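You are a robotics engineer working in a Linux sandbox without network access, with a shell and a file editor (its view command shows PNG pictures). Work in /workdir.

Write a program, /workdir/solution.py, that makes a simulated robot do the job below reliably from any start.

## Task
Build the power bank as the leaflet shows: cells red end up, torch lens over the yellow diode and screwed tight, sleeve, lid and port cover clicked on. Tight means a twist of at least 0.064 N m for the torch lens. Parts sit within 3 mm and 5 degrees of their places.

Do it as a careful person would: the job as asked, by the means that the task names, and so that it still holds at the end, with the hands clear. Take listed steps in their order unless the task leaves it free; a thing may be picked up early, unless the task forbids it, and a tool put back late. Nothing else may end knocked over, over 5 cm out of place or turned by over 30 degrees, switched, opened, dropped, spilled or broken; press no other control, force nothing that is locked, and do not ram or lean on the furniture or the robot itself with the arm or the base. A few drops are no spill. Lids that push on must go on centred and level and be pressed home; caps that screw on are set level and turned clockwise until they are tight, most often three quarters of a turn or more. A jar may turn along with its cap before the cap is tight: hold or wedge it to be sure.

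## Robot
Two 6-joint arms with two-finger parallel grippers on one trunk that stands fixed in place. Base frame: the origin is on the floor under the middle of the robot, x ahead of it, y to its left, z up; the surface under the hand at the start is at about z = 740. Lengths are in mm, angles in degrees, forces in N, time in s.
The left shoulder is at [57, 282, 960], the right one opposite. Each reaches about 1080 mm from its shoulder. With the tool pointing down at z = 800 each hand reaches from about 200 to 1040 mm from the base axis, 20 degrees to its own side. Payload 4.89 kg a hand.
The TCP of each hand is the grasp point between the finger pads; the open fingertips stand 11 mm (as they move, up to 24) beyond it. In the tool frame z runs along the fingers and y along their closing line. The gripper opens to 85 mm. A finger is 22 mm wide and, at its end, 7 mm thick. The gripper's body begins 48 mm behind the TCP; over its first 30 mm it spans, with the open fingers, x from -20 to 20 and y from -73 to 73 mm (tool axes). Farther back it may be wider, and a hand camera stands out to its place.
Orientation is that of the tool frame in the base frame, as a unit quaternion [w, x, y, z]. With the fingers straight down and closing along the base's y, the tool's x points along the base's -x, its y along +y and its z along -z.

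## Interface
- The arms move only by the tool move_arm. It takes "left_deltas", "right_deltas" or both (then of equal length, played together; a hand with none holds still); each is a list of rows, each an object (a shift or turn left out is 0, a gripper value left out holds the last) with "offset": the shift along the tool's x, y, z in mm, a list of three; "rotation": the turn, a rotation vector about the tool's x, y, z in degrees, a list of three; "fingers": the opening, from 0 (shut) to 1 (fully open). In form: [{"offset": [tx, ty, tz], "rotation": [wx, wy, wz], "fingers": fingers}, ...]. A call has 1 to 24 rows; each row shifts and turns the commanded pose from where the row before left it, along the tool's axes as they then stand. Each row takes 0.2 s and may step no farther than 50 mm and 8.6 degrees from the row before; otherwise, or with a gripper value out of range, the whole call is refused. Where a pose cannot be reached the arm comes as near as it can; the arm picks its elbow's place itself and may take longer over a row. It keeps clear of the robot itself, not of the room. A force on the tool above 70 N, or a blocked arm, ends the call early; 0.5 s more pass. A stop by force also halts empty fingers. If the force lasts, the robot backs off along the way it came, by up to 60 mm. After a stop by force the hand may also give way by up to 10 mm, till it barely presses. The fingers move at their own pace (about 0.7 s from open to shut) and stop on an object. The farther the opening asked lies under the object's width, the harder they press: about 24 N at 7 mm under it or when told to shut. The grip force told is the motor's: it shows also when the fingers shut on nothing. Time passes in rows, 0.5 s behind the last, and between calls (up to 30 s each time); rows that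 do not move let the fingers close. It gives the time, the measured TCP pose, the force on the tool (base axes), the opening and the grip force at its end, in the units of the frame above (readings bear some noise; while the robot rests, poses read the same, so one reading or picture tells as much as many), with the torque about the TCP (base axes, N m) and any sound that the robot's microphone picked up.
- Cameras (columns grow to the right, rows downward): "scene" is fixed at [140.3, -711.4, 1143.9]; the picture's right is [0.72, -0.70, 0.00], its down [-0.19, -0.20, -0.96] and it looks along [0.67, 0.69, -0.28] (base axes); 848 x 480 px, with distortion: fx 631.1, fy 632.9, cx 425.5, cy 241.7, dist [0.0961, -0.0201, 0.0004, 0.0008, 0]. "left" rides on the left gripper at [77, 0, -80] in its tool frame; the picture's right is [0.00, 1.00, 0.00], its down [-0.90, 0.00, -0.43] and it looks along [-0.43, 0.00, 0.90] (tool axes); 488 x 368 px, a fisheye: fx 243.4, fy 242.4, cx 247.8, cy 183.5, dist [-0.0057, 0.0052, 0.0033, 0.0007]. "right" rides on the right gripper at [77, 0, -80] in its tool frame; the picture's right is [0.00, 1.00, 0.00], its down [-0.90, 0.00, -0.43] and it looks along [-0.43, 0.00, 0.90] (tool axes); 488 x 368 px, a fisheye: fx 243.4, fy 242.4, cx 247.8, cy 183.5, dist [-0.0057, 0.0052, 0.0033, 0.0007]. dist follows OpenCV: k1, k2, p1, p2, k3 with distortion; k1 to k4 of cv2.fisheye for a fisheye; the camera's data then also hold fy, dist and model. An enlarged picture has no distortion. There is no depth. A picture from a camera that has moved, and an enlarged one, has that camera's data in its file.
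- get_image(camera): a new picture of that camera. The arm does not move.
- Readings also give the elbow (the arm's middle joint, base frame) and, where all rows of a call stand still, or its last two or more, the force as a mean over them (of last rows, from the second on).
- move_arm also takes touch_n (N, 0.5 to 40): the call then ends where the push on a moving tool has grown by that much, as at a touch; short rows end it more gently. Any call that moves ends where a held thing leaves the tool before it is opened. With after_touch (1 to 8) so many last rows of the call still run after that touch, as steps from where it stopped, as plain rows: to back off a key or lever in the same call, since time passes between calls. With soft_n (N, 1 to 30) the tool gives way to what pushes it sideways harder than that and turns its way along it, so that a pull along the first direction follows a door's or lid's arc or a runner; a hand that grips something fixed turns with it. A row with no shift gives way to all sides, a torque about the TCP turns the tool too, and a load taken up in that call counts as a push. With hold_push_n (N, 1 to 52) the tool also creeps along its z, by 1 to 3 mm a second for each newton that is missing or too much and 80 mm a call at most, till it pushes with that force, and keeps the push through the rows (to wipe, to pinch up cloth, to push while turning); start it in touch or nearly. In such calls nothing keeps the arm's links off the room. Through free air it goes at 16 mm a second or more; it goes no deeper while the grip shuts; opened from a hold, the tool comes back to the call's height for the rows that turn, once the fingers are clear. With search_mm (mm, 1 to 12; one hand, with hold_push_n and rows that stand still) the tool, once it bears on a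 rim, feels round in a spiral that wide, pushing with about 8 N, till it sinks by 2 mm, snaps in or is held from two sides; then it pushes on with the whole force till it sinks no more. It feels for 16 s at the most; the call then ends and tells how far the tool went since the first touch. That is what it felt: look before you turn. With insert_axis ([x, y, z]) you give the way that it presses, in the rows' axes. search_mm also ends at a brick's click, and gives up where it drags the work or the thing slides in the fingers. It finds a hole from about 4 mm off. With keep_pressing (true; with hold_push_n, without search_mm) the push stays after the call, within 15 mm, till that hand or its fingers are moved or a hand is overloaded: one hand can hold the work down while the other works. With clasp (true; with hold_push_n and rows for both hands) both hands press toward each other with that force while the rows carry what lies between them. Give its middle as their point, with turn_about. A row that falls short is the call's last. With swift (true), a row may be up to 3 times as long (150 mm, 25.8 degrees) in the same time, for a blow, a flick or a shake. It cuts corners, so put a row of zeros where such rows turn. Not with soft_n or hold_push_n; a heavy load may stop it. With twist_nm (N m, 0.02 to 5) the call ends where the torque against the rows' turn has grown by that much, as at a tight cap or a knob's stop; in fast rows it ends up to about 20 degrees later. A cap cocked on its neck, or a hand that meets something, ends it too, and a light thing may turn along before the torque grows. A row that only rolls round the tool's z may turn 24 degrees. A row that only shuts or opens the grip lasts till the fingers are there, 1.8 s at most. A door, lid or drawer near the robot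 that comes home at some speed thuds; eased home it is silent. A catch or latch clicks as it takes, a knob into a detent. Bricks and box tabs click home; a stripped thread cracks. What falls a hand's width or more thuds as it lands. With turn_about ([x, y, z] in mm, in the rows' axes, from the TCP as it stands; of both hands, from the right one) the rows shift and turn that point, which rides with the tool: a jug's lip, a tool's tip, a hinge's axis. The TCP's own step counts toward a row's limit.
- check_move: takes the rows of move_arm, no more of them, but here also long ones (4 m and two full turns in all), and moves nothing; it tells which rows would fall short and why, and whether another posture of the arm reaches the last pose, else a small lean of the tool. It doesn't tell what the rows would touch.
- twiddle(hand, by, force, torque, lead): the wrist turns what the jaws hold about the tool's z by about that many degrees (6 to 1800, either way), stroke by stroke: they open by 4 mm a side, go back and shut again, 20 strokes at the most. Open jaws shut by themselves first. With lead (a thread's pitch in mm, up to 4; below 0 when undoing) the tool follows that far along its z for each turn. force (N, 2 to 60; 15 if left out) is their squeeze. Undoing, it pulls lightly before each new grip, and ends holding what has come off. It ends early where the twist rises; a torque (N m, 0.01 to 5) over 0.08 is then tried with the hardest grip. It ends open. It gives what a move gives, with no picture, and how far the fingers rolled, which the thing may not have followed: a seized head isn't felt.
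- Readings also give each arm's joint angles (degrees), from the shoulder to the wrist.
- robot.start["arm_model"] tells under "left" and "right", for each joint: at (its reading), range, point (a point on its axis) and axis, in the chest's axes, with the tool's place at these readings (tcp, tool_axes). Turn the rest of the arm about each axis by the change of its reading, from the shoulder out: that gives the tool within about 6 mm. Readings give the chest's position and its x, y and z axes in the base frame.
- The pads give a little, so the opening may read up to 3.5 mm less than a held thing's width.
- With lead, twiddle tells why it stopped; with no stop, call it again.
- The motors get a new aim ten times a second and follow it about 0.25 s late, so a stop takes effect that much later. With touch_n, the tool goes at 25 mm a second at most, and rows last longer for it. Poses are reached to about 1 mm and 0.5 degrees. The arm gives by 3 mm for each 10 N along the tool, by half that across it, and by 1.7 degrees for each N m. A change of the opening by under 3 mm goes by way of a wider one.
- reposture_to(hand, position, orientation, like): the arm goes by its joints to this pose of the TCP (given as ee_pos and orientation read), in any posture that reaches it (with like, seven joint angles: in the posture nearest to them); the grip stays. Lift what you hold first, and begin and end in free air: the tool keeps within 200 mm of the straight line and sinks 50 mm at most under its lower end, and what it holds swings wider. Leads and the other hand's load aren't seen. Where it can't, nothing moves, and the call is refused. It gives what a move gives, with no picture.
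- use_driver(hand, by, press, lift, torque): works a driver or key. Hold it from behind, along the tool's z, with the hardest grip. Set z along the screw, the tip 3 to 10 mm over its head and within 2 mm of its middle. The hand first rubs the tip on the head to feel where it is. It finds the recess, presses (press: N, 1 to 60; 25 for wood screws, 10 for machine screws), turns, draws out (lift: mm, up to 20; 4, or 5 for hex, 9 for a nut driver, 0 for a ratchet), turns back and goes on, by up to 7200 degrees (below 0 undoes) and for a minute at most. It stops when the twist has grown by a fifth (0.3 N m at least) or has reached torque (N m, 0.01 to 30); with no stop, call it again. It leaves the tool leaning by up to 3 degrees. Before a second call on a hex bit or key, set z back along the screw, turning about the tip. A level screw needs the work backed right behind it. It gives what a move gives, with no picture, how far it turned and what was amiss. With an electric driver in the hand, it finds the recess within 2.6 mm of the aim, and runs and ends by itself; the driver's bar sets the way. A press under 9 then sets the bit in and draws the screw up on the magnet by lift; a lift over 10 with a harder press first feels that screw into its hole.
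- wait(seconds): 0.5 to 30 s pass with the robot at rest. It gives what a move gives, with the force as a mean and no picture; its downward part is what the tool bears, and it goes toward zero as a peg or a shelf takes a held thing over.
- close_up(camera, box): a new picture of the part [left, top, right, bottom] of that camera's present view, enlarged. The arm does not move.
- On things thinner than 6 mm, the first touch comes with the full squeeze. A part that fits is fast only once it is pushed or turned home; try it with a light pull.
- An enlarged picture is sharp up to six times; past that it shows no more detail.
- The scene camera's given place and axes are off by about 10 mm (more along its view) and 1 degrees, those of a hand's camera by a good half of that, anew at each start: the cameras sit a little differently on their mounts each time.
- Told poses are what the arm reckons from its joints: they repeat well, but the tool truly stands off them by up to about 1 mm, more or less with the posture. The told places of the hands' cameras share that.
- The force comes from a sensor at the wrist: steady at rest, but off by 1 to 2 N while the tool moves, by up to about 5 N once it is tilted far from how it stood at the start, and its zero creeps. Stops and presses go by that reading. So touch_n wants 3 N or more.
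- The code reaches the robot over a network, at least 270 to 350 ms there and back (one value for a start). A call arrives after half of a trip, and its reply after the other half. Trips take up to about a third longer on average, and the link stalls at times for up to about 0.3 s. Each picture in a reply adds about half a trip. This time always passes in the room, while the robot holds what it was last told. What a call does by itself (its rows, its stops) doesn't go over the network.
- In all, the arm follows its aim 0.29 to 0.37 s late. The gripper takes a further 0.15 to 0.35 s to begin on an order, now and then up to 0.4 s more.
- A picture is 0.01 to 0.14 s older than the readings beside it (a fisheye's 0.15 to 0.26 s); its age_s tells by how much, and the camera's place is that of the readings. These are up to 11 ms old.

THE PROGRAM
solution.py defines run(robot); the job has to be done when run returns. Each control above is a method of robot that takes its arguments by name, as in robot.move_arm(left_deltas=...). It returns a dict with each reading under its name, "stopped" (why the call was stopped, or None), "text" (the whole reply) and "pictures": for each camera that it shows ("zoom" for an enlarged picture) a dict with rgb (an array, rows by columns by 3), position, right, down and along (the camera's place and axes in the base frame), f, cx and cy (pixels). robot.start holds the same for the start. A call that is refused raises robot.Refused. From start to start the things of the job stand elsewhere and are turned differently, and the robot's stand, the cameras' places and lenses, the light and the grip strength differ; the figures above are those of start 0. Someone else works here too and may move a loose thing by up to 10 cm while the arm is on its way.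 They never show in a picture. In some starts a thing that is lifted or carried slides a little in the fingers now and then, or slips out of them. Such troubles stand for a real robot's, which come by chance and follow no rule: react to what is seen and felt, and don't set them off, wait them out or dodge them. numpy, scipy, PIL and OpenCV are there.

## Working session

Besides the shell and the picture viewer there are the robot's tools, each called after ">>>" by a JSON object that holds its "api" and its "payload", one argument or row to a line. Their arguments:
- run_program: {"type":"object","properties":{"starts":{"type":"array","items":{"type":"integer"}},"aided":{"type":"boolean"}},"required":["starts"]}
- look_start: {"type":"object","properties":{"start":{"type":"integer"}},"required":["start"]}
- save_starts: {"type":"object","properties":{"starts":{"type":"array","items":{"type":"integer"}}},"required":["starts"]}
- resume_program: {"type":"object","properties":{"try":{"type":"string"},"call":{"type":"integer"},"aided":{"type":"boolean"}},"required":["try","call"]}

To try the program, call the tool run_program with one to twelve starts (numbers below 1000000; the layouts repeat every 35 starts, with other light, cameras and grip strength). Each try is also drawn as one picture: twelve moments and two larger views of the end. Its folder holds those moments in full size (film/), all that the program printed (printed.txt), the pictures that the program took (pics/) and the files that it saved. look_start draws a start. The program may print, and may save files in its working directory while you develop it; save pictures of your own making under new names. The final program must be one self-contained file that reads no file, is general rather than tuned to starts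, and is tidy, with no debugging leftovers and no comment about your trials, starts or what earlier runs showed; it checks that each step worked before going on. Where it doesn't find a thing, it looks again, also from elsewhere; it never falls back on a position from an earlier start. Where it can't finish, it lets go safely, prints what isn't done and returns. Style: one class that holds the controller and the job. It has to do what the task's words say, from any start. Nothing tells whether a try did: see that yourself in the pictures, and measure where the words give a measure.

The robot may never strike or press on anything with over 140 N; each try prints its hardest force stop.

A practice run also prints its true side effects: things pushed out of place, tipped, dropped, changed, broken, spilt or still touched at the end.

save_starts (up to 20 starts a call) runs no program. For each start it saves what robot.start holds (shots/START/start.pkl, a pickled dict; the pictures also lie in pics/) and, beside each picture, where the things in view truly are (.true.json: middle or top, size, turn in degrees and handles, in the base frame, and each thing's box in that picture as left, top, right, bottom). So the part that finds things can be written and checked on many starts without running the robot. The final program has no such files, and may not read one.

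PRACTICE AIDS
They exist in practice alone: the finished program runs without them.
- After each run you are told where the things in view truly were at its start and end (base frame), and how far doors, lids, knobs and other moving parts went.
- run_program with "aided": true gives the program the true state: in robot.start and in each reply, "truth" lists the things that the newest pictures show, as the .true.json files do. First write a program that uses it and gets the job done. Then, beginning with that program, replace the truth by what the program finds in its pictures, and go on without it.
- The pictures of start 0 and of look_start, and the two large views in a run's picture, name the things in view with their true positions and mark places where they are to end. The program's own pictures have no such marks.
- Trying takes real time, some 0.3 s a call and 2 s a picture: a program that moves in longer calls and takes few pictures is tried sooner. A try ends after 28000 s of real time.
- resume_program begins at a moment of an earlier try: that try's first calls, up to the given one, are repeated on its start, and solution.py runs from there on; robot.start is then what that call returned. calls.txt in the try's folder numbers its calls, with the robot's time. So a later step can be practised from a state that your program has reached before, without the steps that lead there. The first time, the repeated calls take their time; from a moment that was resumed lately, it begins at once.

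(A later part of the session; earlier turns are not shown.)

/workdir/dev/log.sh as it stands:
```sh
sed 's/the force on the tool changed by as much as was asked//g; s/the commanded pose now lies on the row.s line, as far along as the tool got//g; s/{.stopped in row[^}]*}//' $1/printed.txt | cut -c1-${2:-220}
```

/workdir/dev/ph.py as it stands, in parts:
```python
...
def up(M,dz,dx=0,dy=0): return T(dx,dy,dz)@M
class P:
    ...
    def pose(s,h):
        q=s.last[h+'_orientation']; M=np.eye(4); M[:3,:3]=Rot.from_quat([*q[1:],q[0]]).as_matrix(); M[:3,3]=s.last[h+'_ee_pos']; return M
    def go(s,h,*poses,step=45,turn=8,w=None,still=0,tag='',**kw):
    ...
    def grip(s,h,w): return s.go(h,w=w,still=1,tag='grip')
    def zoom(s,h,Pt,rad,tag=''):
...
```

```bash
cd /workdir; sh dev/log.sh runs/021_start0 320 | sed 's/ t[0-9.]* r want [^]]*]//'
```

```text
 at [865.4, -82.9, 868.6] F [-1.1, -0.7, -0.7] T [0.11, -0.15, -0.04] w 38.1 g 0.0  
grip F [-0.8, -0.3, -0.4] T [0.06, -0.12, -0.02] w 25.0 g 9.3  
base F [-0.7, -0.2, -0.1] T [0.03, -0.1, -0.02] w 25.0 g 8.9  
turn 0 at [865.3, -83.0, 868.5] F [-1.1, -0.3, -0.7] T [0.06, -0.14, -0.02] w 25.0 g 8.5  
    [('case sle', [865.0, -45.0, 795.0], -90.0, 0), ('top lid', [865.0, -45.0, 837.0], -90.0, 0), ('torch le', [865.0, -83.0, 849.0], -18.0, 0), ('bottom s', [865.0, -45.0, 753.0], -90.0, 0)]
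turn 1 at [865.3, -83.0, 868.5] F [-0.9, 0.1, -0.5] T [0.01, -0.12, -0.03] w 25.0 g 9.6  
turn 2 at [865.3, -83.0, 868.5] F [-0.9, 0.0, -0.2] T [0.02, -0.11, -0.03] w 25.0 g 9.0  
turn 3 at [865.2, -83.1, 868.5] F [-1.0, 0.8, -0.7] T [-0.11, -0.13, -0.04] w 25.0 g 9.2  
    [('case sle', [865.0, -45.0, 795.0], -90.0, 0), ('top lid', [865.0, -45.0, 837.0], -90.0, 0), ('torch le', [865.0, -83.0, 849.0], -48.0, 0), ('bottom s', [865.0, -45.0, 753.0], -90.0, 0)]
turn 4 at [865.2, -83.1, 868.5] F [-1.0, 0.2, -0.1] T [-0.01, -0.11, -0.03] w 25.0 g 8.5  
turn 5 at [865.2, -83.1, 868.4] F [-0.7, -0.1, 0.2] T [0.03, -0.06, -0.03] w 25.0 g 9.1  
turn 6 at [865.2, -83.1, 868.4] F [-0.8, 0.5, -1.0] T [-0.06, -0.1, -0.03] w 25.0 g 9.3  
    [('case sle', [865.0, -45.0, 795.0], -90.0, 0), ('top lid', [865.0, -45.0, 837.0], -90.0, 0), ('torch le', [865.0, -83.0, 848.0], -60.0, 0), ('bottom s', [865.0, -45.0, 753.0], -90.0, 0)]
turn 7 at [865.2, -83.1, 868.4] F [-0.8, -0.4, -1.0] T [0.06, -0.09, -0.01] w 25.0 g 9.2  
turn 8 at [865.2, -83.1, 868.4] F [-0.6, 0.2, -1.1] T [-0.02, -0.07, 0.01] w 25.0 g 8.7  
turn 9 at [865.2, -83.1, 868.4] F [-1.2, 0.0, 0.5] T [0.0, -0.14, 0.03] w 25.0 g 8.7  
    [('case sle', [865.0, -45.0, 795.0], -90.0, 0), ('top lid', [865.0, -45.0, 837.0], -90.0, 0), ('torch le', [865.0, -83.0, 848.0], -72.0, 0), ('bottom s', [865.0, -45.0, 753.0], -90.0, 0)]
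turn 10 at [865.2, -83.1, 868.4] F [-0.9, 0.6, -0.5] T [-0.08, -0.1, 0.03] w 25.0 g 9.1  
turn 11 at [865.2, -83.1, 868.4] F [-0.7, -0.1, -0.3] T [0.01, -0.09, 0.03] w 25.0 g 8.8  
turn 12 at [865.2, -83.1, 868.4] F [0.1, -0.1, -0.1] T [0.0, 0.02, 0.05] w 25.0 g 9.1  
    [('case sle', [865.0, -45.0, 795.0], -90.0, 0), ('top lid', [865.0, -45.0, 837.0], -91.0, 0), ('torch le', [865.0, -83.0, 848.0], -78.0, 0), ('bottom s', [865.0, -45.0, 753.0], -91.0, 0)]
turn 13 at [865.2, -83.1, 868.4] F [-0.5, 0.3, -0.8] T [-0.04, -0.06, 0.03] w 25.0 g 8.8  
turn 14 at [865.2, -83.1, 868.4] F [-1.0, 0.2, -1.1] T [-0.03, -0.15, 0.01] w 25.0 g 9.3  
turn 15 at [865.2, -83.1, 868.4] F [-1.1, -0.1, -0.6] T [0.0, -0.15, -0.01] w 25.0 g 8.3  
    [('case sle', [865.0, -45.0, 795.0], -90.0, 0), ('top lid', [865.0, -45.0, 837.0], -90.0, 0), ('torch le', [865.0, -83.0, 848.0], -78.0, 0), ('bottom s', [865.0, -45.0, 753.0], -90.0, 0)]
turn 16 at [865.2, -83.1, 868.3] F [-0.6, 0.3, -0.1] T [-0.04, -0.08, 0.0] w 25.0 g 8.0  
turn 17 at [865.2, -83.1, 868.3] F [-1.5, -0.2, -0.9] T [0.01, -0.19, 0.06] w 25.0 g 8.7  
turn 18 at [865.2, -83.1, 868.3] F [-0.5, 0.4, 0.0] T [-0.07, -0.06, 0.07] w 25.0 g 8.9  
    [('case sle', [865.0, -45.0, 795.0], -90.0, 0), ('top lid', [865.0, -45.0, 837.0], -91.0, 0), ('torch le', [865.0, -83.0, 848.0], -81.0, 0), ('bottom s', [865.0, -45.0, 753.0], -91.0, 0)]
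turn 19 at [865.2, -83.2, 868.3] F [-1.1, 0.5, 0.1] T [-0.11, -0.14, 0.05] w 25.0 g 8.9  
turn 20 at [865.2, -83.2, 868.3] F [-0.8, 0.1, -0.7] T [-0.03, -0.1, 0.04] w 25.0 g 9.0  
turn 21 at [865.2, -83.2, 868.3] F [-1.0, 1.0, 0.1] T [-0.15, -0.13, 0.03] w 25.0 g 9.2  
    [('case sle', [865.0, -45.0, 795.0], -90.0, 0), ('top lid', [865.0, -45.0, 837.0], -91.0, 0), ('torch le', [865.0, -83.0, 848.0], -83.0, 0), ('bottom s', [865.0, -45.0, 753.0], -91.0, 0)]
    [('case sle', [865.0, -45.0, 795.0], -90.0, 0), ('top lid', [865.0, -45.0, 837.0], -91.0, 0), ('torch le', [865.0, -83.0, 848.0], -83.0, 0), ('bottom s', [865.0, -45.0, 753.0], -91.0, 0)]
```

```bash
cd /workdir; cat > solution.py <<'E'
import sys; sys.path.insert(0,'/workdir/dev')
from ph import *
def run(robot):
    s=P(robot); h='left'
    def tr(*names):
        z=s.zoom(h,[865,-45,840],70,'x')
        print('   ',[(t['name'][:8],t['centre'],t['yaw'],t['tilt']) for t in z['truth'] if any(n in t['name'] for n in ('lid','sleeve','shell'))])
    s.go(h,up(s.aim[h],-3.5))
    for i in range(16):
        B=up(s.aim[h],-.7); r=s.go(h,B,still=3,tag='down'); s.aim[h]=B; print(r['left_orientation'])
        if r.get('heard'): break
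    tr()
    s.go(h,up(s.aim[h],s.pose(h)[2,3]-s.aim[h][2,3]),still=3,tag='relax'); s.go(h,up(s.aim[h],5),still=3,tag='pull'); tr()
E
```

```text
(no output)
```

>>> {"api": "resume_program", "payload": {
  "try": "011_start0",
  "call": 223,
  "aided": true
}}

```text
start 0: the program ran to its end; ended at 448 s after 21 calls; force stops 0; side effects: pb lid is still touched; picture: runs/022_start0/film.png
truly, at the start (base frame, mm): minus plate middle [760.0, -200.0, 757.0], turned -90.0 degrees; deep cell holder middle [755.0, -356.0, 763.0], turned -87.0 degrees; battery cell middle [745.0, 255.0, 780.0], turned -90.0 degrees; battery cell middle [745.0, 213.0, 780.0], turned -43.0 degrees; battery cell middle [745.0, 171.0, 780.0], turned 4.0 degrees; battery cell middle [745.0, 129.0, 780.0], turned 51.0 degrees; battery cell middle [745.0, 87.0, 780.0], turned 98.0 degrees; battery cell middle [805.0, 255.0, 780.0], turned 145.0 degrees; battery cell middle [805.0, 213.0, 780.0], turned -168.0 degrees; battery cell middle [805.0, 171.0, 780.0], turned -121.0 degrees; battery cell middle [805.0, 129.0, 780.0], turned -74.0 degrees; battery cell middle [805.0, 87.0, 780.0], turned -27.0 degrees; shallow cell holder middle [634.0, -77.0, 750.0], turned 63.0 degrees; plus plate middle [842.0, -340.0, 757.0], turned -90.0 degrees; circuit board middle [925.0, -200.0, 760.0], turned -90.0 degrees; case sleeve middle [915.0, 240.0, 785.0], turned -90.0 degrees
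truly, at the end (base frame, mm): minus plate middle [865.0, -44.0, 753.0], turned -90.0 degrees; deep cell holder middle [866.0, -46.0, 769.0], turned -90.0 degrees; battery cell middle [855.0, -2.0, 786.0], turned -109.0 degrees; battery cell middle [876.0, -2.0, 786.0], turned -64.0 degrees; battery cell middle [855.0, -24.0, 786.0], turned -20.0 degrees; battery cell middle [876.0, -24.0, 786.0], turned 35.0 degrees; battery cell middle [855.0, -45.0, 786.0], turned 79.0 degrees; battery cell middle [876.0, -45.0, 786.0], turned 126.0 degrees; battery cell middle [855.0, -67.0, 786.0], turned 170.0 degrees; battery cell middle [876.0, -67.0, 786.0], turned -138.0 degrees; battery cell middle [876.0, -88.0, 786.0], turned -34.0 degrees; shallow cell holder middle [866.0, -45.0, 819.0], turned 90.0 degrees; plus plate middle [866.0, -45.0, 822.0], turned -90.0 degrees; circuit board middle [866.0, -45.0, 826.0], turned -90.0 degrees; case sleeve middle [865.0, -45.0, 795.0], turned -90.0 degrees; top lid middle [865.0, -46.0, 842.0], turned -90.0 degrees
0.0, -0.01] w 51.5 g 24.1  
[0.073, 0.702, 0.705, -0.074]
down t419.3 l want [864.9 -41.8 859.5] at [864.7, -41.5, 859.2] F [0.0, -0.3, 0.1] T [0.09, 0.04, 0.01] w 51.5 g 23.8  
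[0.073, 0.701, 0.705, -0.074]
down t421.1 l want [864.9 -41.8 858.8] at [864.8, -41.6, 859.4] F [0.2, -0.1, -0.1] T [0.04, 0.06, 0.0] w 51.5 g 23.7  
[0.073, 0.702, 0.705, -0.074]
down t423.0 l want [864.9 -41.8 858.1] at [864.7, -41.6, 858.3] F [0.1, -0.1, -0.1] T [0.02, 0.04, 0.0] w 51.5 g 24.0  
[0.073, 0.702, 0.705, -0.073]
down t424.9 l want [864.9 -41.8 857.4] at [864.8, -41.7, 857.2] F [0.2, -0.6, 0.0] T [0.09, 0.04, 0.0] w 51.5 g 23.7  
[0.073, 0.702, 0.705, -0.073]
down t426.7 l want [864.9 -41.8 856.7] at [864.8, -41.7, 857.2] F [0.1, -0.4, -0.1] T [0.06, 0.02, -0.01] w 51.5 g 23.3  
[0.073, 0.702, 0.705, -0.073]
down t428.6 l want [864.9 -41.8 856. ] at [864.7, -41.7, 856.7] F [0.1, -0.5, 1.7] T [0.04, 0.03, 0.0] w 51.5 g 24.3  
[0.073, 0.702, 0.705, -0.074]
down t430.5 l want [864.9 -41.8 855.3] at [864.6, -41.6, 856.3] F [0.3, -0.4, 2.9] T [0.02, 0.03, 0.0] w 51.5 g 23.3  
[0.073, 0.702, 0.705, -0.074]
down t432.3 l want [864.9 -41.8 854.6] at [865.0, -41.9, 856.3] F [-0.6, 0.5, 5.1] T [0.06, 0.1, 0.0] w 51.5 g 24.3  
[0.073, 0.702, 0.705, -0.074]
down t434.2 l want [864.9 -41.8 853.9] at [865.1, -42.0, 856.3] F [-0.5, 0.1, 5.1] T [0.06, 0.07, 0.01] w 51.5 g 23.6  
[0.073, 0.702, 0.705, -0.074]
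down t436.0 l want [864.9 -41.8 853.2] at [865.0, -41.9, 856.2] F [-0.1, -0.9, 5.9] T [0.09, 0.06, 0.0] w 51.5 g 24.0  
[0.073, 0.702, 0.705, -0.073]
down t437.8 l want [864.9 -41.8 852.5] at [865.0, -41.8, 856.2] F [0.3, -0.6, 7.5] T [0.05, 0.11, -0.01] w 51.5 g 23.6  
[0.073, 0.702, 0.705, -0.073]
down t439.7 l want [864.9 -41.8 851.8] at [865.0, -41.8, 856.2] F [0.2, -0.5, 7.6] T [0.06, 0.1, 0.0] w 51.5 g 23.9  
[0.073, 0.702, 0.705, -0.073]
down t441.6 l want [864.9 -41.8 851.1] at [864.7, -42.0, 856.1] F [0.6, 0.5, 8.8] T [0.05, 0.05, 0.03] w 51.5 g 23.4  
[0.074, 0.702, 0.705, -0.073]
down t443.5 l want [864.9 -41.8 850.4] at [864.8, -41.9, 856.1] F [0.0, -0.6, 10.6] T [0.09, 0.1, 0.01] w 51.5 g 23.9  
[0.074, 0.702, 0.704, -0.074]
    [('case sle', [865.0, -45.0, 795.0], -90.0, 0)]
relax t445.8 l want [864.9 -41.8 856.1] at [864.7, -41.8, 856.4] F [0.1, -0.6, 1.1] T [0.05, 0.0, -0.01] w 51.5 g 23.5  
pull t447.6 l want [864.9 -41.8 861.2] at [864.8, -41.8, 861.3] F [0.1, -0.5, -0.5] T [0.05, 0.01, -0.02] w 51.5 g 23.8  
    [('case sle', [865.0, -45.0, 795.0], -90.0, 0)]
```

```bash
cd /workdir; sh dev/log.sh runs/022_start0 320 | sed 's/ t[0-9.]* l //' | grep -v '^\['
```

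```text
want [864.8 -41.8 861.6] at [865.2, -41.7, 861.6] F [0.1, -0.3, 0.0] T [0.04, 0.01, -0.01] w 51.5 g 23.7  
downwant [864.9 -41.8 860.9] at [865.1, -41.7, 861.7] F [0.0, -0.2, 0.1] T [0.03, 0.0, 0.0] w 51.5 g 24.1  
downwant [864.9 -41.8 860.2] at [864.9, -41.6, 860.6] F [-0.1, -0.4, 0.2] T [0.05, 0.0, -0.01] w 51.5 g 24.1  
downwant [864.9 -41.8 859.5] at [864.7, -41.5, 859.2] F [0.0, -0.3, 0.1] T [0.09, 0.04, 0.01] w 51.5 g 23.8  
downwant [864.9 -41.8 858.8] at [864.8, -41.6, 859.4] F [0.2, -0.1, -0.1] T [0.04, 0.06, 0.0] w 51.5 g 23.7  
downwant [864.9 -41.8 858.1] at [864.7, -41.6, 858.3] F [0.1, -0.1, -0.1] T [0.02, 0.04, 0.0] w 51.5 g 24.0  
downwant [864.9 -41.8 857.4] at [864.8, -41.7, 857.2] F [0.2, -0.6, 0.0] T [0.09, 0.04, 0.0] w 51.5 g 23.7  
downwant [864.9 -41.8 856.7] at [864.8, -41.7, 857.2] F [0.1, -0.4, -0.1] T [0.06, 0.02, -0.01] w 51.5 g 23.3  
downwant [864.9 -41.8 856. ] at [864.7, -41.7, 856.7] F [0.1, -0.5, 1.7] T [0.04, 0.03, 0.0] w 51.5 g 24.3  
downwant [864.9 -41.8 855.3] at [864.6, -41.6, 856.3] F [0.3, -0.4, 2.9] T [0.02, 0.03, 0.0] w 51.5 g 23.3  
downwant [864.9 -41.8 854.6] at [865.0, -41.9, 856.3] F [-0.6, 0.5, 5.1] T [0.06, 0.1, 0.0] w 51.5 g 24.3  
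downwant [864.9 -41.8 853.9] at [865.1, -42.0, 856.3] F [-0.5, 0.1, 5.1] T [0.06, 0.07, 0.01] w 51.5 g 23.6  
downwant [864.9 -41.8 853.2] at [865.0, -41.9, 856.2] F [-0.1, -0.9, 5.9] T [0.09, 0.06, 0.0] w 51.5 g 24.0  
downwant [864.9 -41.8 852.5] at [865.0, -41.8, 856.2] F [0.3, -0.6, 7.5] T [0.05, 0.11, -0.01] w 51.5 g 23.6  
downwant [864.9 -41.8 851.8] at [865.0, -41.8, 856.2] F [0.2, -0.5, 7.6] T [0.06, 0.1, 0.0] w 51.5 g 23.9  
downwant [864.9 -41.8 851.1] at [864.7, -42.0, 856.1] F [0.6, 0.5, 8.8] T [0.05, 0.05, 0.03] w 51.5 g 23.4  
downwant [864.9 -41.8 850.4] at [864.8, -41.9, 856.1] F [0.0, -0.6, 10.6] T [0.09, 0.1, 0.01] w 51.5 g 23.9  
    [('case sle', [865.0, -45.0, 795.0], -90.0, 0)]
relaxwant [864.9 -41.8 856.1] at [864.7, -41.8, 856.4] F [0.1, -0.6, 1.1] T [0.05, 0.0, -0.01] w 51.5 g 23.5  
pullwant [864.9 -41.8 861.2] at [864.8, -41.8, 861.3] F [0.1, -0.5, -0.5] T [0.05, 0.01, -0.02] w 51.5 g 23.8  
    [('case sle', [865.0, -45.0, 795.0], -90.0, 0)]
```

```bash
cd /workdir; tail -2 runs/022_start0/calls.txt; python - <<'E'
s=open('solution.py').read()
a=s.index("    s.go(h,up(s.aim[h],-3.5))")
s=s[:a]+'''    A=up(s.aim[h],-5)
    for d in (0,5,7,9,11,13):
        r=s.go(h,up(A,-d),step=2,still=3,tag='down')
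        if r.get('heard'): break
    s.go(h,up(A,0),still=3,tag='relax'); s.go(h,up(A,5),still=3,tag='pull'); tr()
    if s.last['left_wrist_force'][2]<-4: return
    s.go(h,up(A,-8),step=3,touch_n=6,tag='fast'); s.go(h,up(A,0),still=3,tag='relax'); s.go(h,up(A,5),still=3,tag='pull'); tr()
    if s.last['left_wrist_force'][2]<-4: return
    s.go(h,up(A,-1),step=3,still=3,tag='rest'); s.grip(h,62);  s.go(h,still=3); s.grip(h,0); s.go(h,up(A,5),still=3,tag='pull'); tr()
'''
open('solution.py','w').write(s)
E
```

```text
243 447.6 s move_arm
244 448.0 s close_up
```

>>> {"api": "resume_program", "payload": {
  "try": "022_start0",
  "call": 243,
  "aided": true
}}

```text
start 0: the program ran to its end; ended at 462 s after 8 calls; force stops 0; side effects: pb lid is still touched; picture: runs/023_start0/film.png
truly, at the start (base frame, mm): minus plate middle [760.0, -200.0, 757.0], turned -90.0 degrees; deep cell holder middle [755.0, -356.0, 763.0], turned -87.0 degrees; battery cell middle [745.0, 255.0, 780.0], turned -90.0 degrees; battery cell middle [745.0, 213.0, 780.0], turned -43.0 degrees; battery cell middle [745.0, 171.0, 780.0], turned 4.0 degrees; battery cell middle [745.0, 129.0, 780.0], turned 51.0 degrees; battery cell middle [745.0, 87.0, 780.0], turned 98.0 degrees; battery cell middle [805.0, 255.0, 780.0], turned 145.0 degrees; battery cell middle [805.0, 213.0, 780.0], turned -168.0 degrees; battery cell middle [805.0, 171.0, 780.0], turned -121.0 degrees; battery cell middle [805.0, 129.0, 780.0], turned -74.0 degrees; battery cell middle [805.0, 87.0, 780.0], turned -27.0 degrees; shallow cell holder middle [634.0, -77.0, 750.0], turned 63.0 degrees; plus plate middle [842.0, -340.0, 757.0], turned -90.0 degrees; circuit board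 middle [925.0, -200.0, 760.0], turned -90.0 degrees; case sleeve middle [915.0, 240.0, 785.0], turned -90.0 degrees
truly, at the end (base frame, mm): plus plate middle [866.0, -46.0, 825.0], turned -90.0 degrees; circuit board middle [866.0, -46.0, 830.0], turned -90.0 degrees; case sleeve middle [865.0, -46.0, 799.0], turned -90.0 degrees; top lid middle [865.0, -46.0, 840.0], turned -90.0 degrees; torch lens middle [925.0, -300.0, 755.0], turned -90.0 degrees; port cover middle [941.0, -370.0, 753.0], turned -74.0 degrees; bottom shell middle [865.0, -46.0, 757.0], turned -90.0 degrees; beige job board middle [845.0, -45.0, 772.0], turned -90.0 degrees; power bank leaflet middle [1111.0, -14.0, 873.0], turned -88.0 degrees; blue t-shirt middle [737.0, -569.0, 796.0], its own corners (two of the hem, then the upper outer ends) [[678.0, -634.0, 745.0], [726.0, -624.0, 745.0], [856.0, -565.0, 745.0], [745.0, -664.0, 745.0]], the middle of its top edge [803.0, -559.0, 815.0], 11% lying open; wash tub middle [746.0, -569.0, 762.0], turned 94.0 degrees
down t449.9 l want [864.8 -41.8 856.3] at [864.9, -42.3, 856.8] F [0.6, 1.9, 0.2] T [0.11, 0.0, 0.06] w 51.5 g 23.9  
down t452.1 l want [864.8 -41.8 851.3] at [864.9, -42.1, 856.4] F [-0.3, 0.9, 7.7] T [0.07, 0.07, 0.03] w 51.5 g 23.8  
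down t454.0 l want [864.8 -41.8 849.3] at [864.9, -42.1, 856.3] F [0.1, 0.9, 11.0] T [0.06, 0.17, 0.0] w 51.5 g 23.4  
down t455.8 l want [864.8 -41.8 847.3] at [865.1, -42.0, 856.3] F [-0.8, 1.1, 14.0] T [0.06, 0.1, -0.01] w 51.5 g 23.6  
down t457.7 l want [864.8 -41.8 845.3] at [864.9, -41.8, 855.1] F [-1.2, 1.4, 16.9] T [0.12, 0.25, -0.02] w 51.5 g 23.8  {'heard': 'snap'}
relax t459.5 l want [864.8 -41.8 856.3] at [864.7, -42.0, 855.3] F [1.5, 1.9, -0.8] T [0.03, -0.09, 0.01] w 51.5 g 23.5  
pull t461.4 l want [864.8 -41.8 861.3] at [865.0, -42.1, 859.2] F [0.3, -0.5, -7.0] T [0.08, 0.04, -0.03] w 51.5 g 23.5  
    [('case sle', [865.0, -46.0, 799.0], -90.0, 0), ('top lid', [865.0, -46.0, 840.0], -90.0, 0), ('bottom s', [865.0, -46.0, 757.0], -90.0, 0)]
```

```bash
cd /workdir; sh dev/log.sh runs/023_start0 320 | sed 's/ t[0-9.]* l / /' | grep -v '^\['
```

```text
down want [864.8 -41.8 856.3] at [864.9, -42.3, 856.8] F [0.6, 1.9, 0.2] T [0.11, 0.0, 0.06] w 51.5 g 23.9  
down want [864.8 -41.8 851.3] at [864.9, -42.1, 856.4] F [-0.3, 0.9, 7.7] T [0.07, 0.07, 0.03] w 51.5 g 23.8  
down want [864.8 -41.8 849.3] at [864.9, -42.1, 856.3] F [0.1, 0.9, 11.0] T [0.06, 0.17, 0.0] w 51.5 g 23.4  
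down want [864.8 -41.8 847.3] at [865.1, -42.0, 856.3] F [-0.8, 1.1, 14.0] T [0.06, 0.1, -0.01] w 51.5 g 23.6  
down want [864.8 -41.8 845.3] at [864.9, -41.8, 855.1] F [-1.2, 1.4, 16.9] T [0.12, 0.25, -0.02] w 51.5 g 23.8  {'heard': 'snap'}
relax want [864.8 -41.8 856.3] at [864.7, -42.0, 855.3] F [1.5, 1.9, -0.8] T [0.03, -0.09, 0.01] w 51.5 g 23.5  
pull want [864.8 -41.8 861.3] at [865.0, -42.1, 859.2] F [0.3, -0.5, -7.0] T [0.08, 0.04, -0.03] w 51.5 g 23.5  
    [('case sle', [865.0, -46.0, 799.0], -90.0, 0), ('top lid', [865.0, -46.0, 840.0], -90.0, 0), ('bottom s', [865.0, -46.0, 757.0], -90.0, 0)]
```

```bash
cd /workdir; ls; ls dev runs; cat dev/ph.py; cat dev/ef.py 2>/dev/null || cat ef.py
```

```text
dev
ef.py
lib0.py
m1.py
m2.py
m3.py
m4.py
m5.py
m6.py
mont.py
pics
runs
shots
solution.py
start0
tmp
truthlist.py
dev:
__pycache__
log.sh
ph.py
sh.py

runs:
003_start0
004_start0
005_start0
006_start0
007_start0
008_start0
009_start0
010_start0
011_start0
012_start0
013_start0
014_start0
015_start0
016_start0
017_start0
018_start0
019_start0
020_start0
021_start0
022_start0
023_start0
import numpy as np, cv2, json, pickle, os
from scipy.spatial.transform import Rotation as Rot
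np.set_printoptions(suppress=True,linewidth=200,precision=2)
def T(x=0,y=0,z=0,yaw=0,pitch=0):
    M=np.eye(4); M[:3,:3]=Rot.from_euler('ZY',[yaw,pitch],degrees=True).as_matrix(); M[:3,3]=x,y,z; return M
DOWN=np.diag([-1,1,-1,1.])
def tool(x,y,z,yaw=0,tilt=0): return T(x,y,z,yaw)@DOWN@T(pitch=tilt)
def tip(w): return np.interp(w,[0,18,36,46,60,85],[24.1,24.4,23.2,21.7,19.1,11.1])
def up(M,dz,dx=0,dy=0): return T(dx,dy,dz)@M
class P:
    K={'left':dict(f=243.4,cx=247.8,cy=183.5),'right':dict(f=243.4,cx=247.8,cy=183.5)}
    def __init__(s,robot):
        s.r=robot; s.last=robot.start; s.shots=[]
        if 'left_ee_pos' not in s.last: s.last=robot.wait(seconds=0.5)
        s.aim={h:s.pose(h) for h in ('left','right')}
    def pose(s,h):
        q=s.last[h+'_orientation']; M=np.eye(4); M[:3,:3]=Rot.from_quat([*q[1:],q[0]]).as_matrix(); M[:3,3]=s.last[h+'_ee_pos']; return M
    def go(s,h,*poses,step=45,turn=8,w=None,still=0,tag='',**kw):
        rows=[]; A=s.aim[h]; A0=A
        for B in poses:
            rv=Rot.from_matrix(A[:3,:3].T@B[:3,:3]).as_rotvec(); d=B[:3,3]-A[:3,3]
            n=int(max(1,np.ceil(np.linalg.norm(d)/step-1e-6),np.ceil(np.degrees(np.linalg.norm(rv))/turn)))
            for i in range(n):
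                Ri=A[:3,:3]@Rot.from_rotvec(rv*i/n).as_matrix()
                rows.append({'offset':(Ri.T@d/n).tolist(),'rotation':(np.degrees(rv)/n).tolist()})
            A=B
        rows+=[{'offset':[0,0,0]} for _ in range(still)]
        if w is not None:
            for r in rows: r['fingers']=float(np.clip(w/85,0,1))
        for i in range(0,len(rows),24):
            s.last=s.r.move_arm(**{h+'_deltas':rows[i:i+24]},**kw)
            if s.last['stopped']: break
        M=s.pose(h)
        if s.last['stopped'] or 'hold_push_n' in kw or 'soft_n' in kw:
            if 'touch_n' in kw:
                d=A[:3,3]-A0[:3,3]; d/=np.linalg.norm(d); A=A.copy(); A[:3,3]=A0[:3,3]+d*(d@(M[:3,3]-A0[:3,3]))
            else: A=M
        else:
            F=np.linalg.norm(s.last[h+'_wrist_force'])
            if F<4:
                A=A.copy(); A[:3,3]+=.3*(M[:3,3]-A[:3,3])
                A[:3,:3]=A[:3,:3]@Rot.from_rotvec(.2*Rot.from_matrix(A[:3,:3].T@M[:3,:3]).as_rotvec()).as_matrix()
        s.aim[h]=A; s.show(h,tag,poses[-1][:3,3] if poses else None)
        return s.last
    def show(s,h,tag='',p=None):
        L=s.last; ex={k:v for k,v in L.items() if not k.startswith(('left','right','chest')) and k not in ('time','stopped','text','pictures','truth')}
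        print(f"{tag} t{L['time']} {h[0]} want {None if p is None else np.round(p,1)} at {L[h+'_ee_pos']} F {L[h+'_wrist_force']} T {L[h+'_ft_torque']} w {L[h+'_grip_width']} g {L[h+'_grip_force']}",L['stopped'] or '',ex or '')
    def grip(s,h,w): return s.go(h,w=w,still=1,tag='grip')
    def zoom(s,h,Pt,rad,tag=''):
        M=s.pose(h); p,R=M[:3,3],M[:3,:3]
        c=p+R@[77,0,-80.5]; a=np.radians(25.6)
        Rc=R@np.array([[0,1,0],[-np.cos(a),0,-np.sin(a)],[-np.sin(a),0,np.cos(a)]]).T
        v=Rc.T@(np.array(Pt)-c); d=np.linalg.norm(v); th=np.arccos(v[2]/d); ph=np.arctan2(v[1],v[0])
        k=s.K[h]; u=k['cx']+k['f']*th*np.cos(ph); w=k['cy']+k['f']*th*np.sin(ph); r=k['f']*np.arctan(rad/d)
        box=[int(max(0,u-r)),int(max(0,w-r)),int(min(488,u+r)),int(min(368,w+r))]
        rep=s.r.close_up(camera=h,box=box); z=rep['pictures']['zoom']
        z['tag']=tag; z['hand']=h; z['tool']=M; z['truth']=rep.get('truth'); z['w']=s.last[h+'_grip_width']; s.shots.append(z)
        pickle.dump(s.shots,open('shots.pkl','wb'))
        return z
    def truth(s,z,name):
        for t in (z['truth'] if isinstance(z['truth'],list) else z['truth'].get('things',[])) if z['truth'] else []:
            if name in t['name']: print('   truth',t['name'],t['centre'],t['yaw'],t['tilt'],t['foot_top_z'])
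import numpy as np, cv2, pickle
from scipy.spatial.transform import Rotation as Rot
from scipy.optimize import least_squares
def T6(v):
    T=np.eye(4); T[:3,:3]=Rot.from_rotvec(np.radians(v[3:6])).as_matrix(); T[:3,3]=v[:3]; return T
def camT(z):
    T=np.eye(4); R=np.array([z['right'],z['down'],z['along']]).T; u,_,v=np.linalg.svd(R); T[:3,:3]=u@v; T[:3,3]=z['position']; return T
def proj(z,Tc,P):
    v=(P-Tc[:3,3])@Tc[:3,:3]
    return np.stack([z['cx']+z['f']*v[...,0]/v[...,2],z['cy']+z['f']*v[...,1]/v[...,2]],-1)
def circ(x,y,z,r,w,n=16,zb=None):
    a=(np.arange(n)+.5)*2*np.pi/n; c,s=np.cos(a),np.sin(a)
    return np.c_[x+r*c,y+r*s,z+0*c,c,s,(z if zb is None else zb)+0*c,np.tile(w,(n,1))]
def seg(a,b,z,w,n,zb=None):
    a,b=np.array(a,float),np.array(b,float); t=((np.arange(n)+.5)/n)[:,None]; d=(b-a)/np.linalg.norm(b-a)
    return np.c_[a+t*(b-a),np.full(n,z),np.tile([d[1],-d[0]],(n,1)),np.full(n,z if zb is None else zb),np.tile(w,(n,1))]
def rect(l,b,z,w,m=4,n=(20,10),zb=None,x=0,y=0):
    l,b=l/2,b/2
    return np.r_[seg((x-l+m,y-b),(x+l-m,y-b),z,w,n[0],zb),seg((x+l,y-b+m),(x+l,y+b-m),z,w,n[1],zb),seg((x+l-m,y+b),(x-l+m,y+b),z,w,n[0],zb),seg((x-l,y+b-m),(x-l,y-b+m),z,w,n[1],zb)]
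def world(M,T,Tc):
    c=(Tc[:3,3]-T[:3,3])@T[:3,:3]
    P=M[:,:3].copy(); vis=((c[:2]-P[:,:2])*M[:,3:5]).sum(1)>0
    P[vis,2]=M[vis,5]
    t=np.c_[-M[:,4],M[:,3],0*M[:,0]]
    return P@T[:3,:3].T+T[:3,3],t@T[:3,:3].T
def measure(z,Tc,M,T,L):
    P,t=world(M,T,Tc); u=proj(z,Tc,P); d=proj(z,Tc,P+.1*t)-u; d/=np.linalg.norm(d,axis=1)[:,None]
    n=np.c_[-d[:,1],d[:,0]]
    if 'im' not in z: z['im']=cv2.GaussianBlur(z['rgb'].astype(np.float32),(0,0),0.8)
    s=np.arange(-L-1,L+1.01,.5)
    pr=0
    for k in (-2,0,2):
        q=(u[:,None]+s[None,:,None]*n[:,None]+k*d[:,None]).astype(np.float32)
        pr=pr+cv2.remap(z['im'],q[...,0],q[...,1],cv2.INTER_LINEAR,borderMode=cv2.BORDER_REPLICATE)/3
    f=(pr*M[:,None,6:9]).sum(2); g=f[:,:-4]-f[:,4:]; s=s[2:-2]
    i=np.argmax(g*np.exp(-.5*(s/L)**2),1); i=np.clip(i,1,len(s)-2); r=np.arange(len(i))
    for _ in range(2):
        i=np.clip(i+np.sign(g[r,i+1]-g[r,i-1]).astype(int)*(np.maximum(g[r,i+1],g[r,i-1])>g[r,i]),1,len(s)-2)
    a,b,c=g[r,i-1],g[r,i],g[r,i+1]
    off=s[i]+.5*np.clip(.5*(a-c)/np.minimum(a-2*b+c,-1e-6),-1,1)
    H,W=z['rgb'].shape[:2]
    ok=(b>4)&(u>3).all(1)&(u[:,0]<W-3)&(u[:,1]<H-3)
    return u+off[:,None]*n,n,ok
def bundle(shots,model,dims,pose,he,free_he=False,free_dims=None,Ls=(30,15,8,4,3,3),dof=(0,1,2,3,4,5)):
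    dims=dict(dims); pose=np.array(pose,float); he=np.array(he,float); dof=list(dof)
    for it,L in enumerate(Ls):
        fd=[] if it<2 else list(dims) if free_dims is None else free_dims
        obs=[measure(z,camT(z)@T6(he),model(**dims),T6(pose),L) for z in shots]
        def un(x):
            p=pose.copy(); p[dof]=x[:len(dof)]; k=len(dof)
            h=x[k:k+6] if free_he else he; k+=6*free_he
            return p,h,{**dims,**dict(zip(fd,x[k:]))}
        def res(x):
            p,h,d=un(x); M=model(**d); out=[]
            for z,(q,n,ok) in zip(shots,obs):
                Tc=camT(z)@T6(h); out.append((((proj(z,Tc,world(M,T6(p),Tc)[0])-q)*n).sum(1))[ok])
            return np.concatenate(out)
        x=np.r_[pose[dof],he if free_he else [],[dims[k] for k in fd]]
        r=least_squares(res,x,loss='cauchy',f_scale=max(.5,L/6)); pose,he,dims=un(r.x)
    e=res(r.x); print('pose',pose.round(2),'he',np.round(he,2),{k:round(float(v),2) for k,v in dims.items()},'med',np.median(abs(e)).round(2),'n',len(e))
    return pose,he,dims
def draw(z,he,M,T,scale=1):
    im=cv2.resize(z['rgb'][...,::-1],None,fx=scale,fy=scale); Tc=camT(z)@T6(he)
    for u in proj(z,Tc,world(M,T,Tc)[0]): cv2.circle(im,tuple((((u+.5)*scale-.5)*16).astype(int)),16,(255,0,255),-1,cv2.LINE_AA,4)
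    return im
def ortho(z,he,c,half,res=8,yaw=0):
    Tc=camT(z)@T6(he); gx=np.arange(-half[0],half[0],1/res); gy=np.arange(-half[1],half[1],1/res)
    X,Y=np.meshgrid(gx,-gy); P=np.stack([X,Y,0*X],-1)@Rot.from_euler('z',yaw,degrees=True).as_matrix().T+c
    u=proj(z,Tc,P).astype(np.float32); im=cv2.remap(np.ascontiguousarray(z['rgb'][...,::-1]),u[...,0],u[...,1],cv2.INTER_CUBIC)
    return im
def grid(ims,cols,out='/workdir/tmp/a.png'):
    H=max(i.shape[0] for i in ims);W=max(i.shape[1] for i in ims); rows=(len(ims)+cols-1)//cols
    M=np.zeros((rows*H,cols*W,3),np.uint8)
    for k,i in enumerate(ims): M[k//cols*H:k//cols*H+i.shape[0],k%cols*W:k%cols*W+i.shape[1]]=i
    cv2.imwrite(out,M)
BLUE=np.array([-1,0,1.]);RED=np.array([1,-1,0.]);GREEN=np.array([-1,1,0.]);LUM=np.ones(3)/3
```

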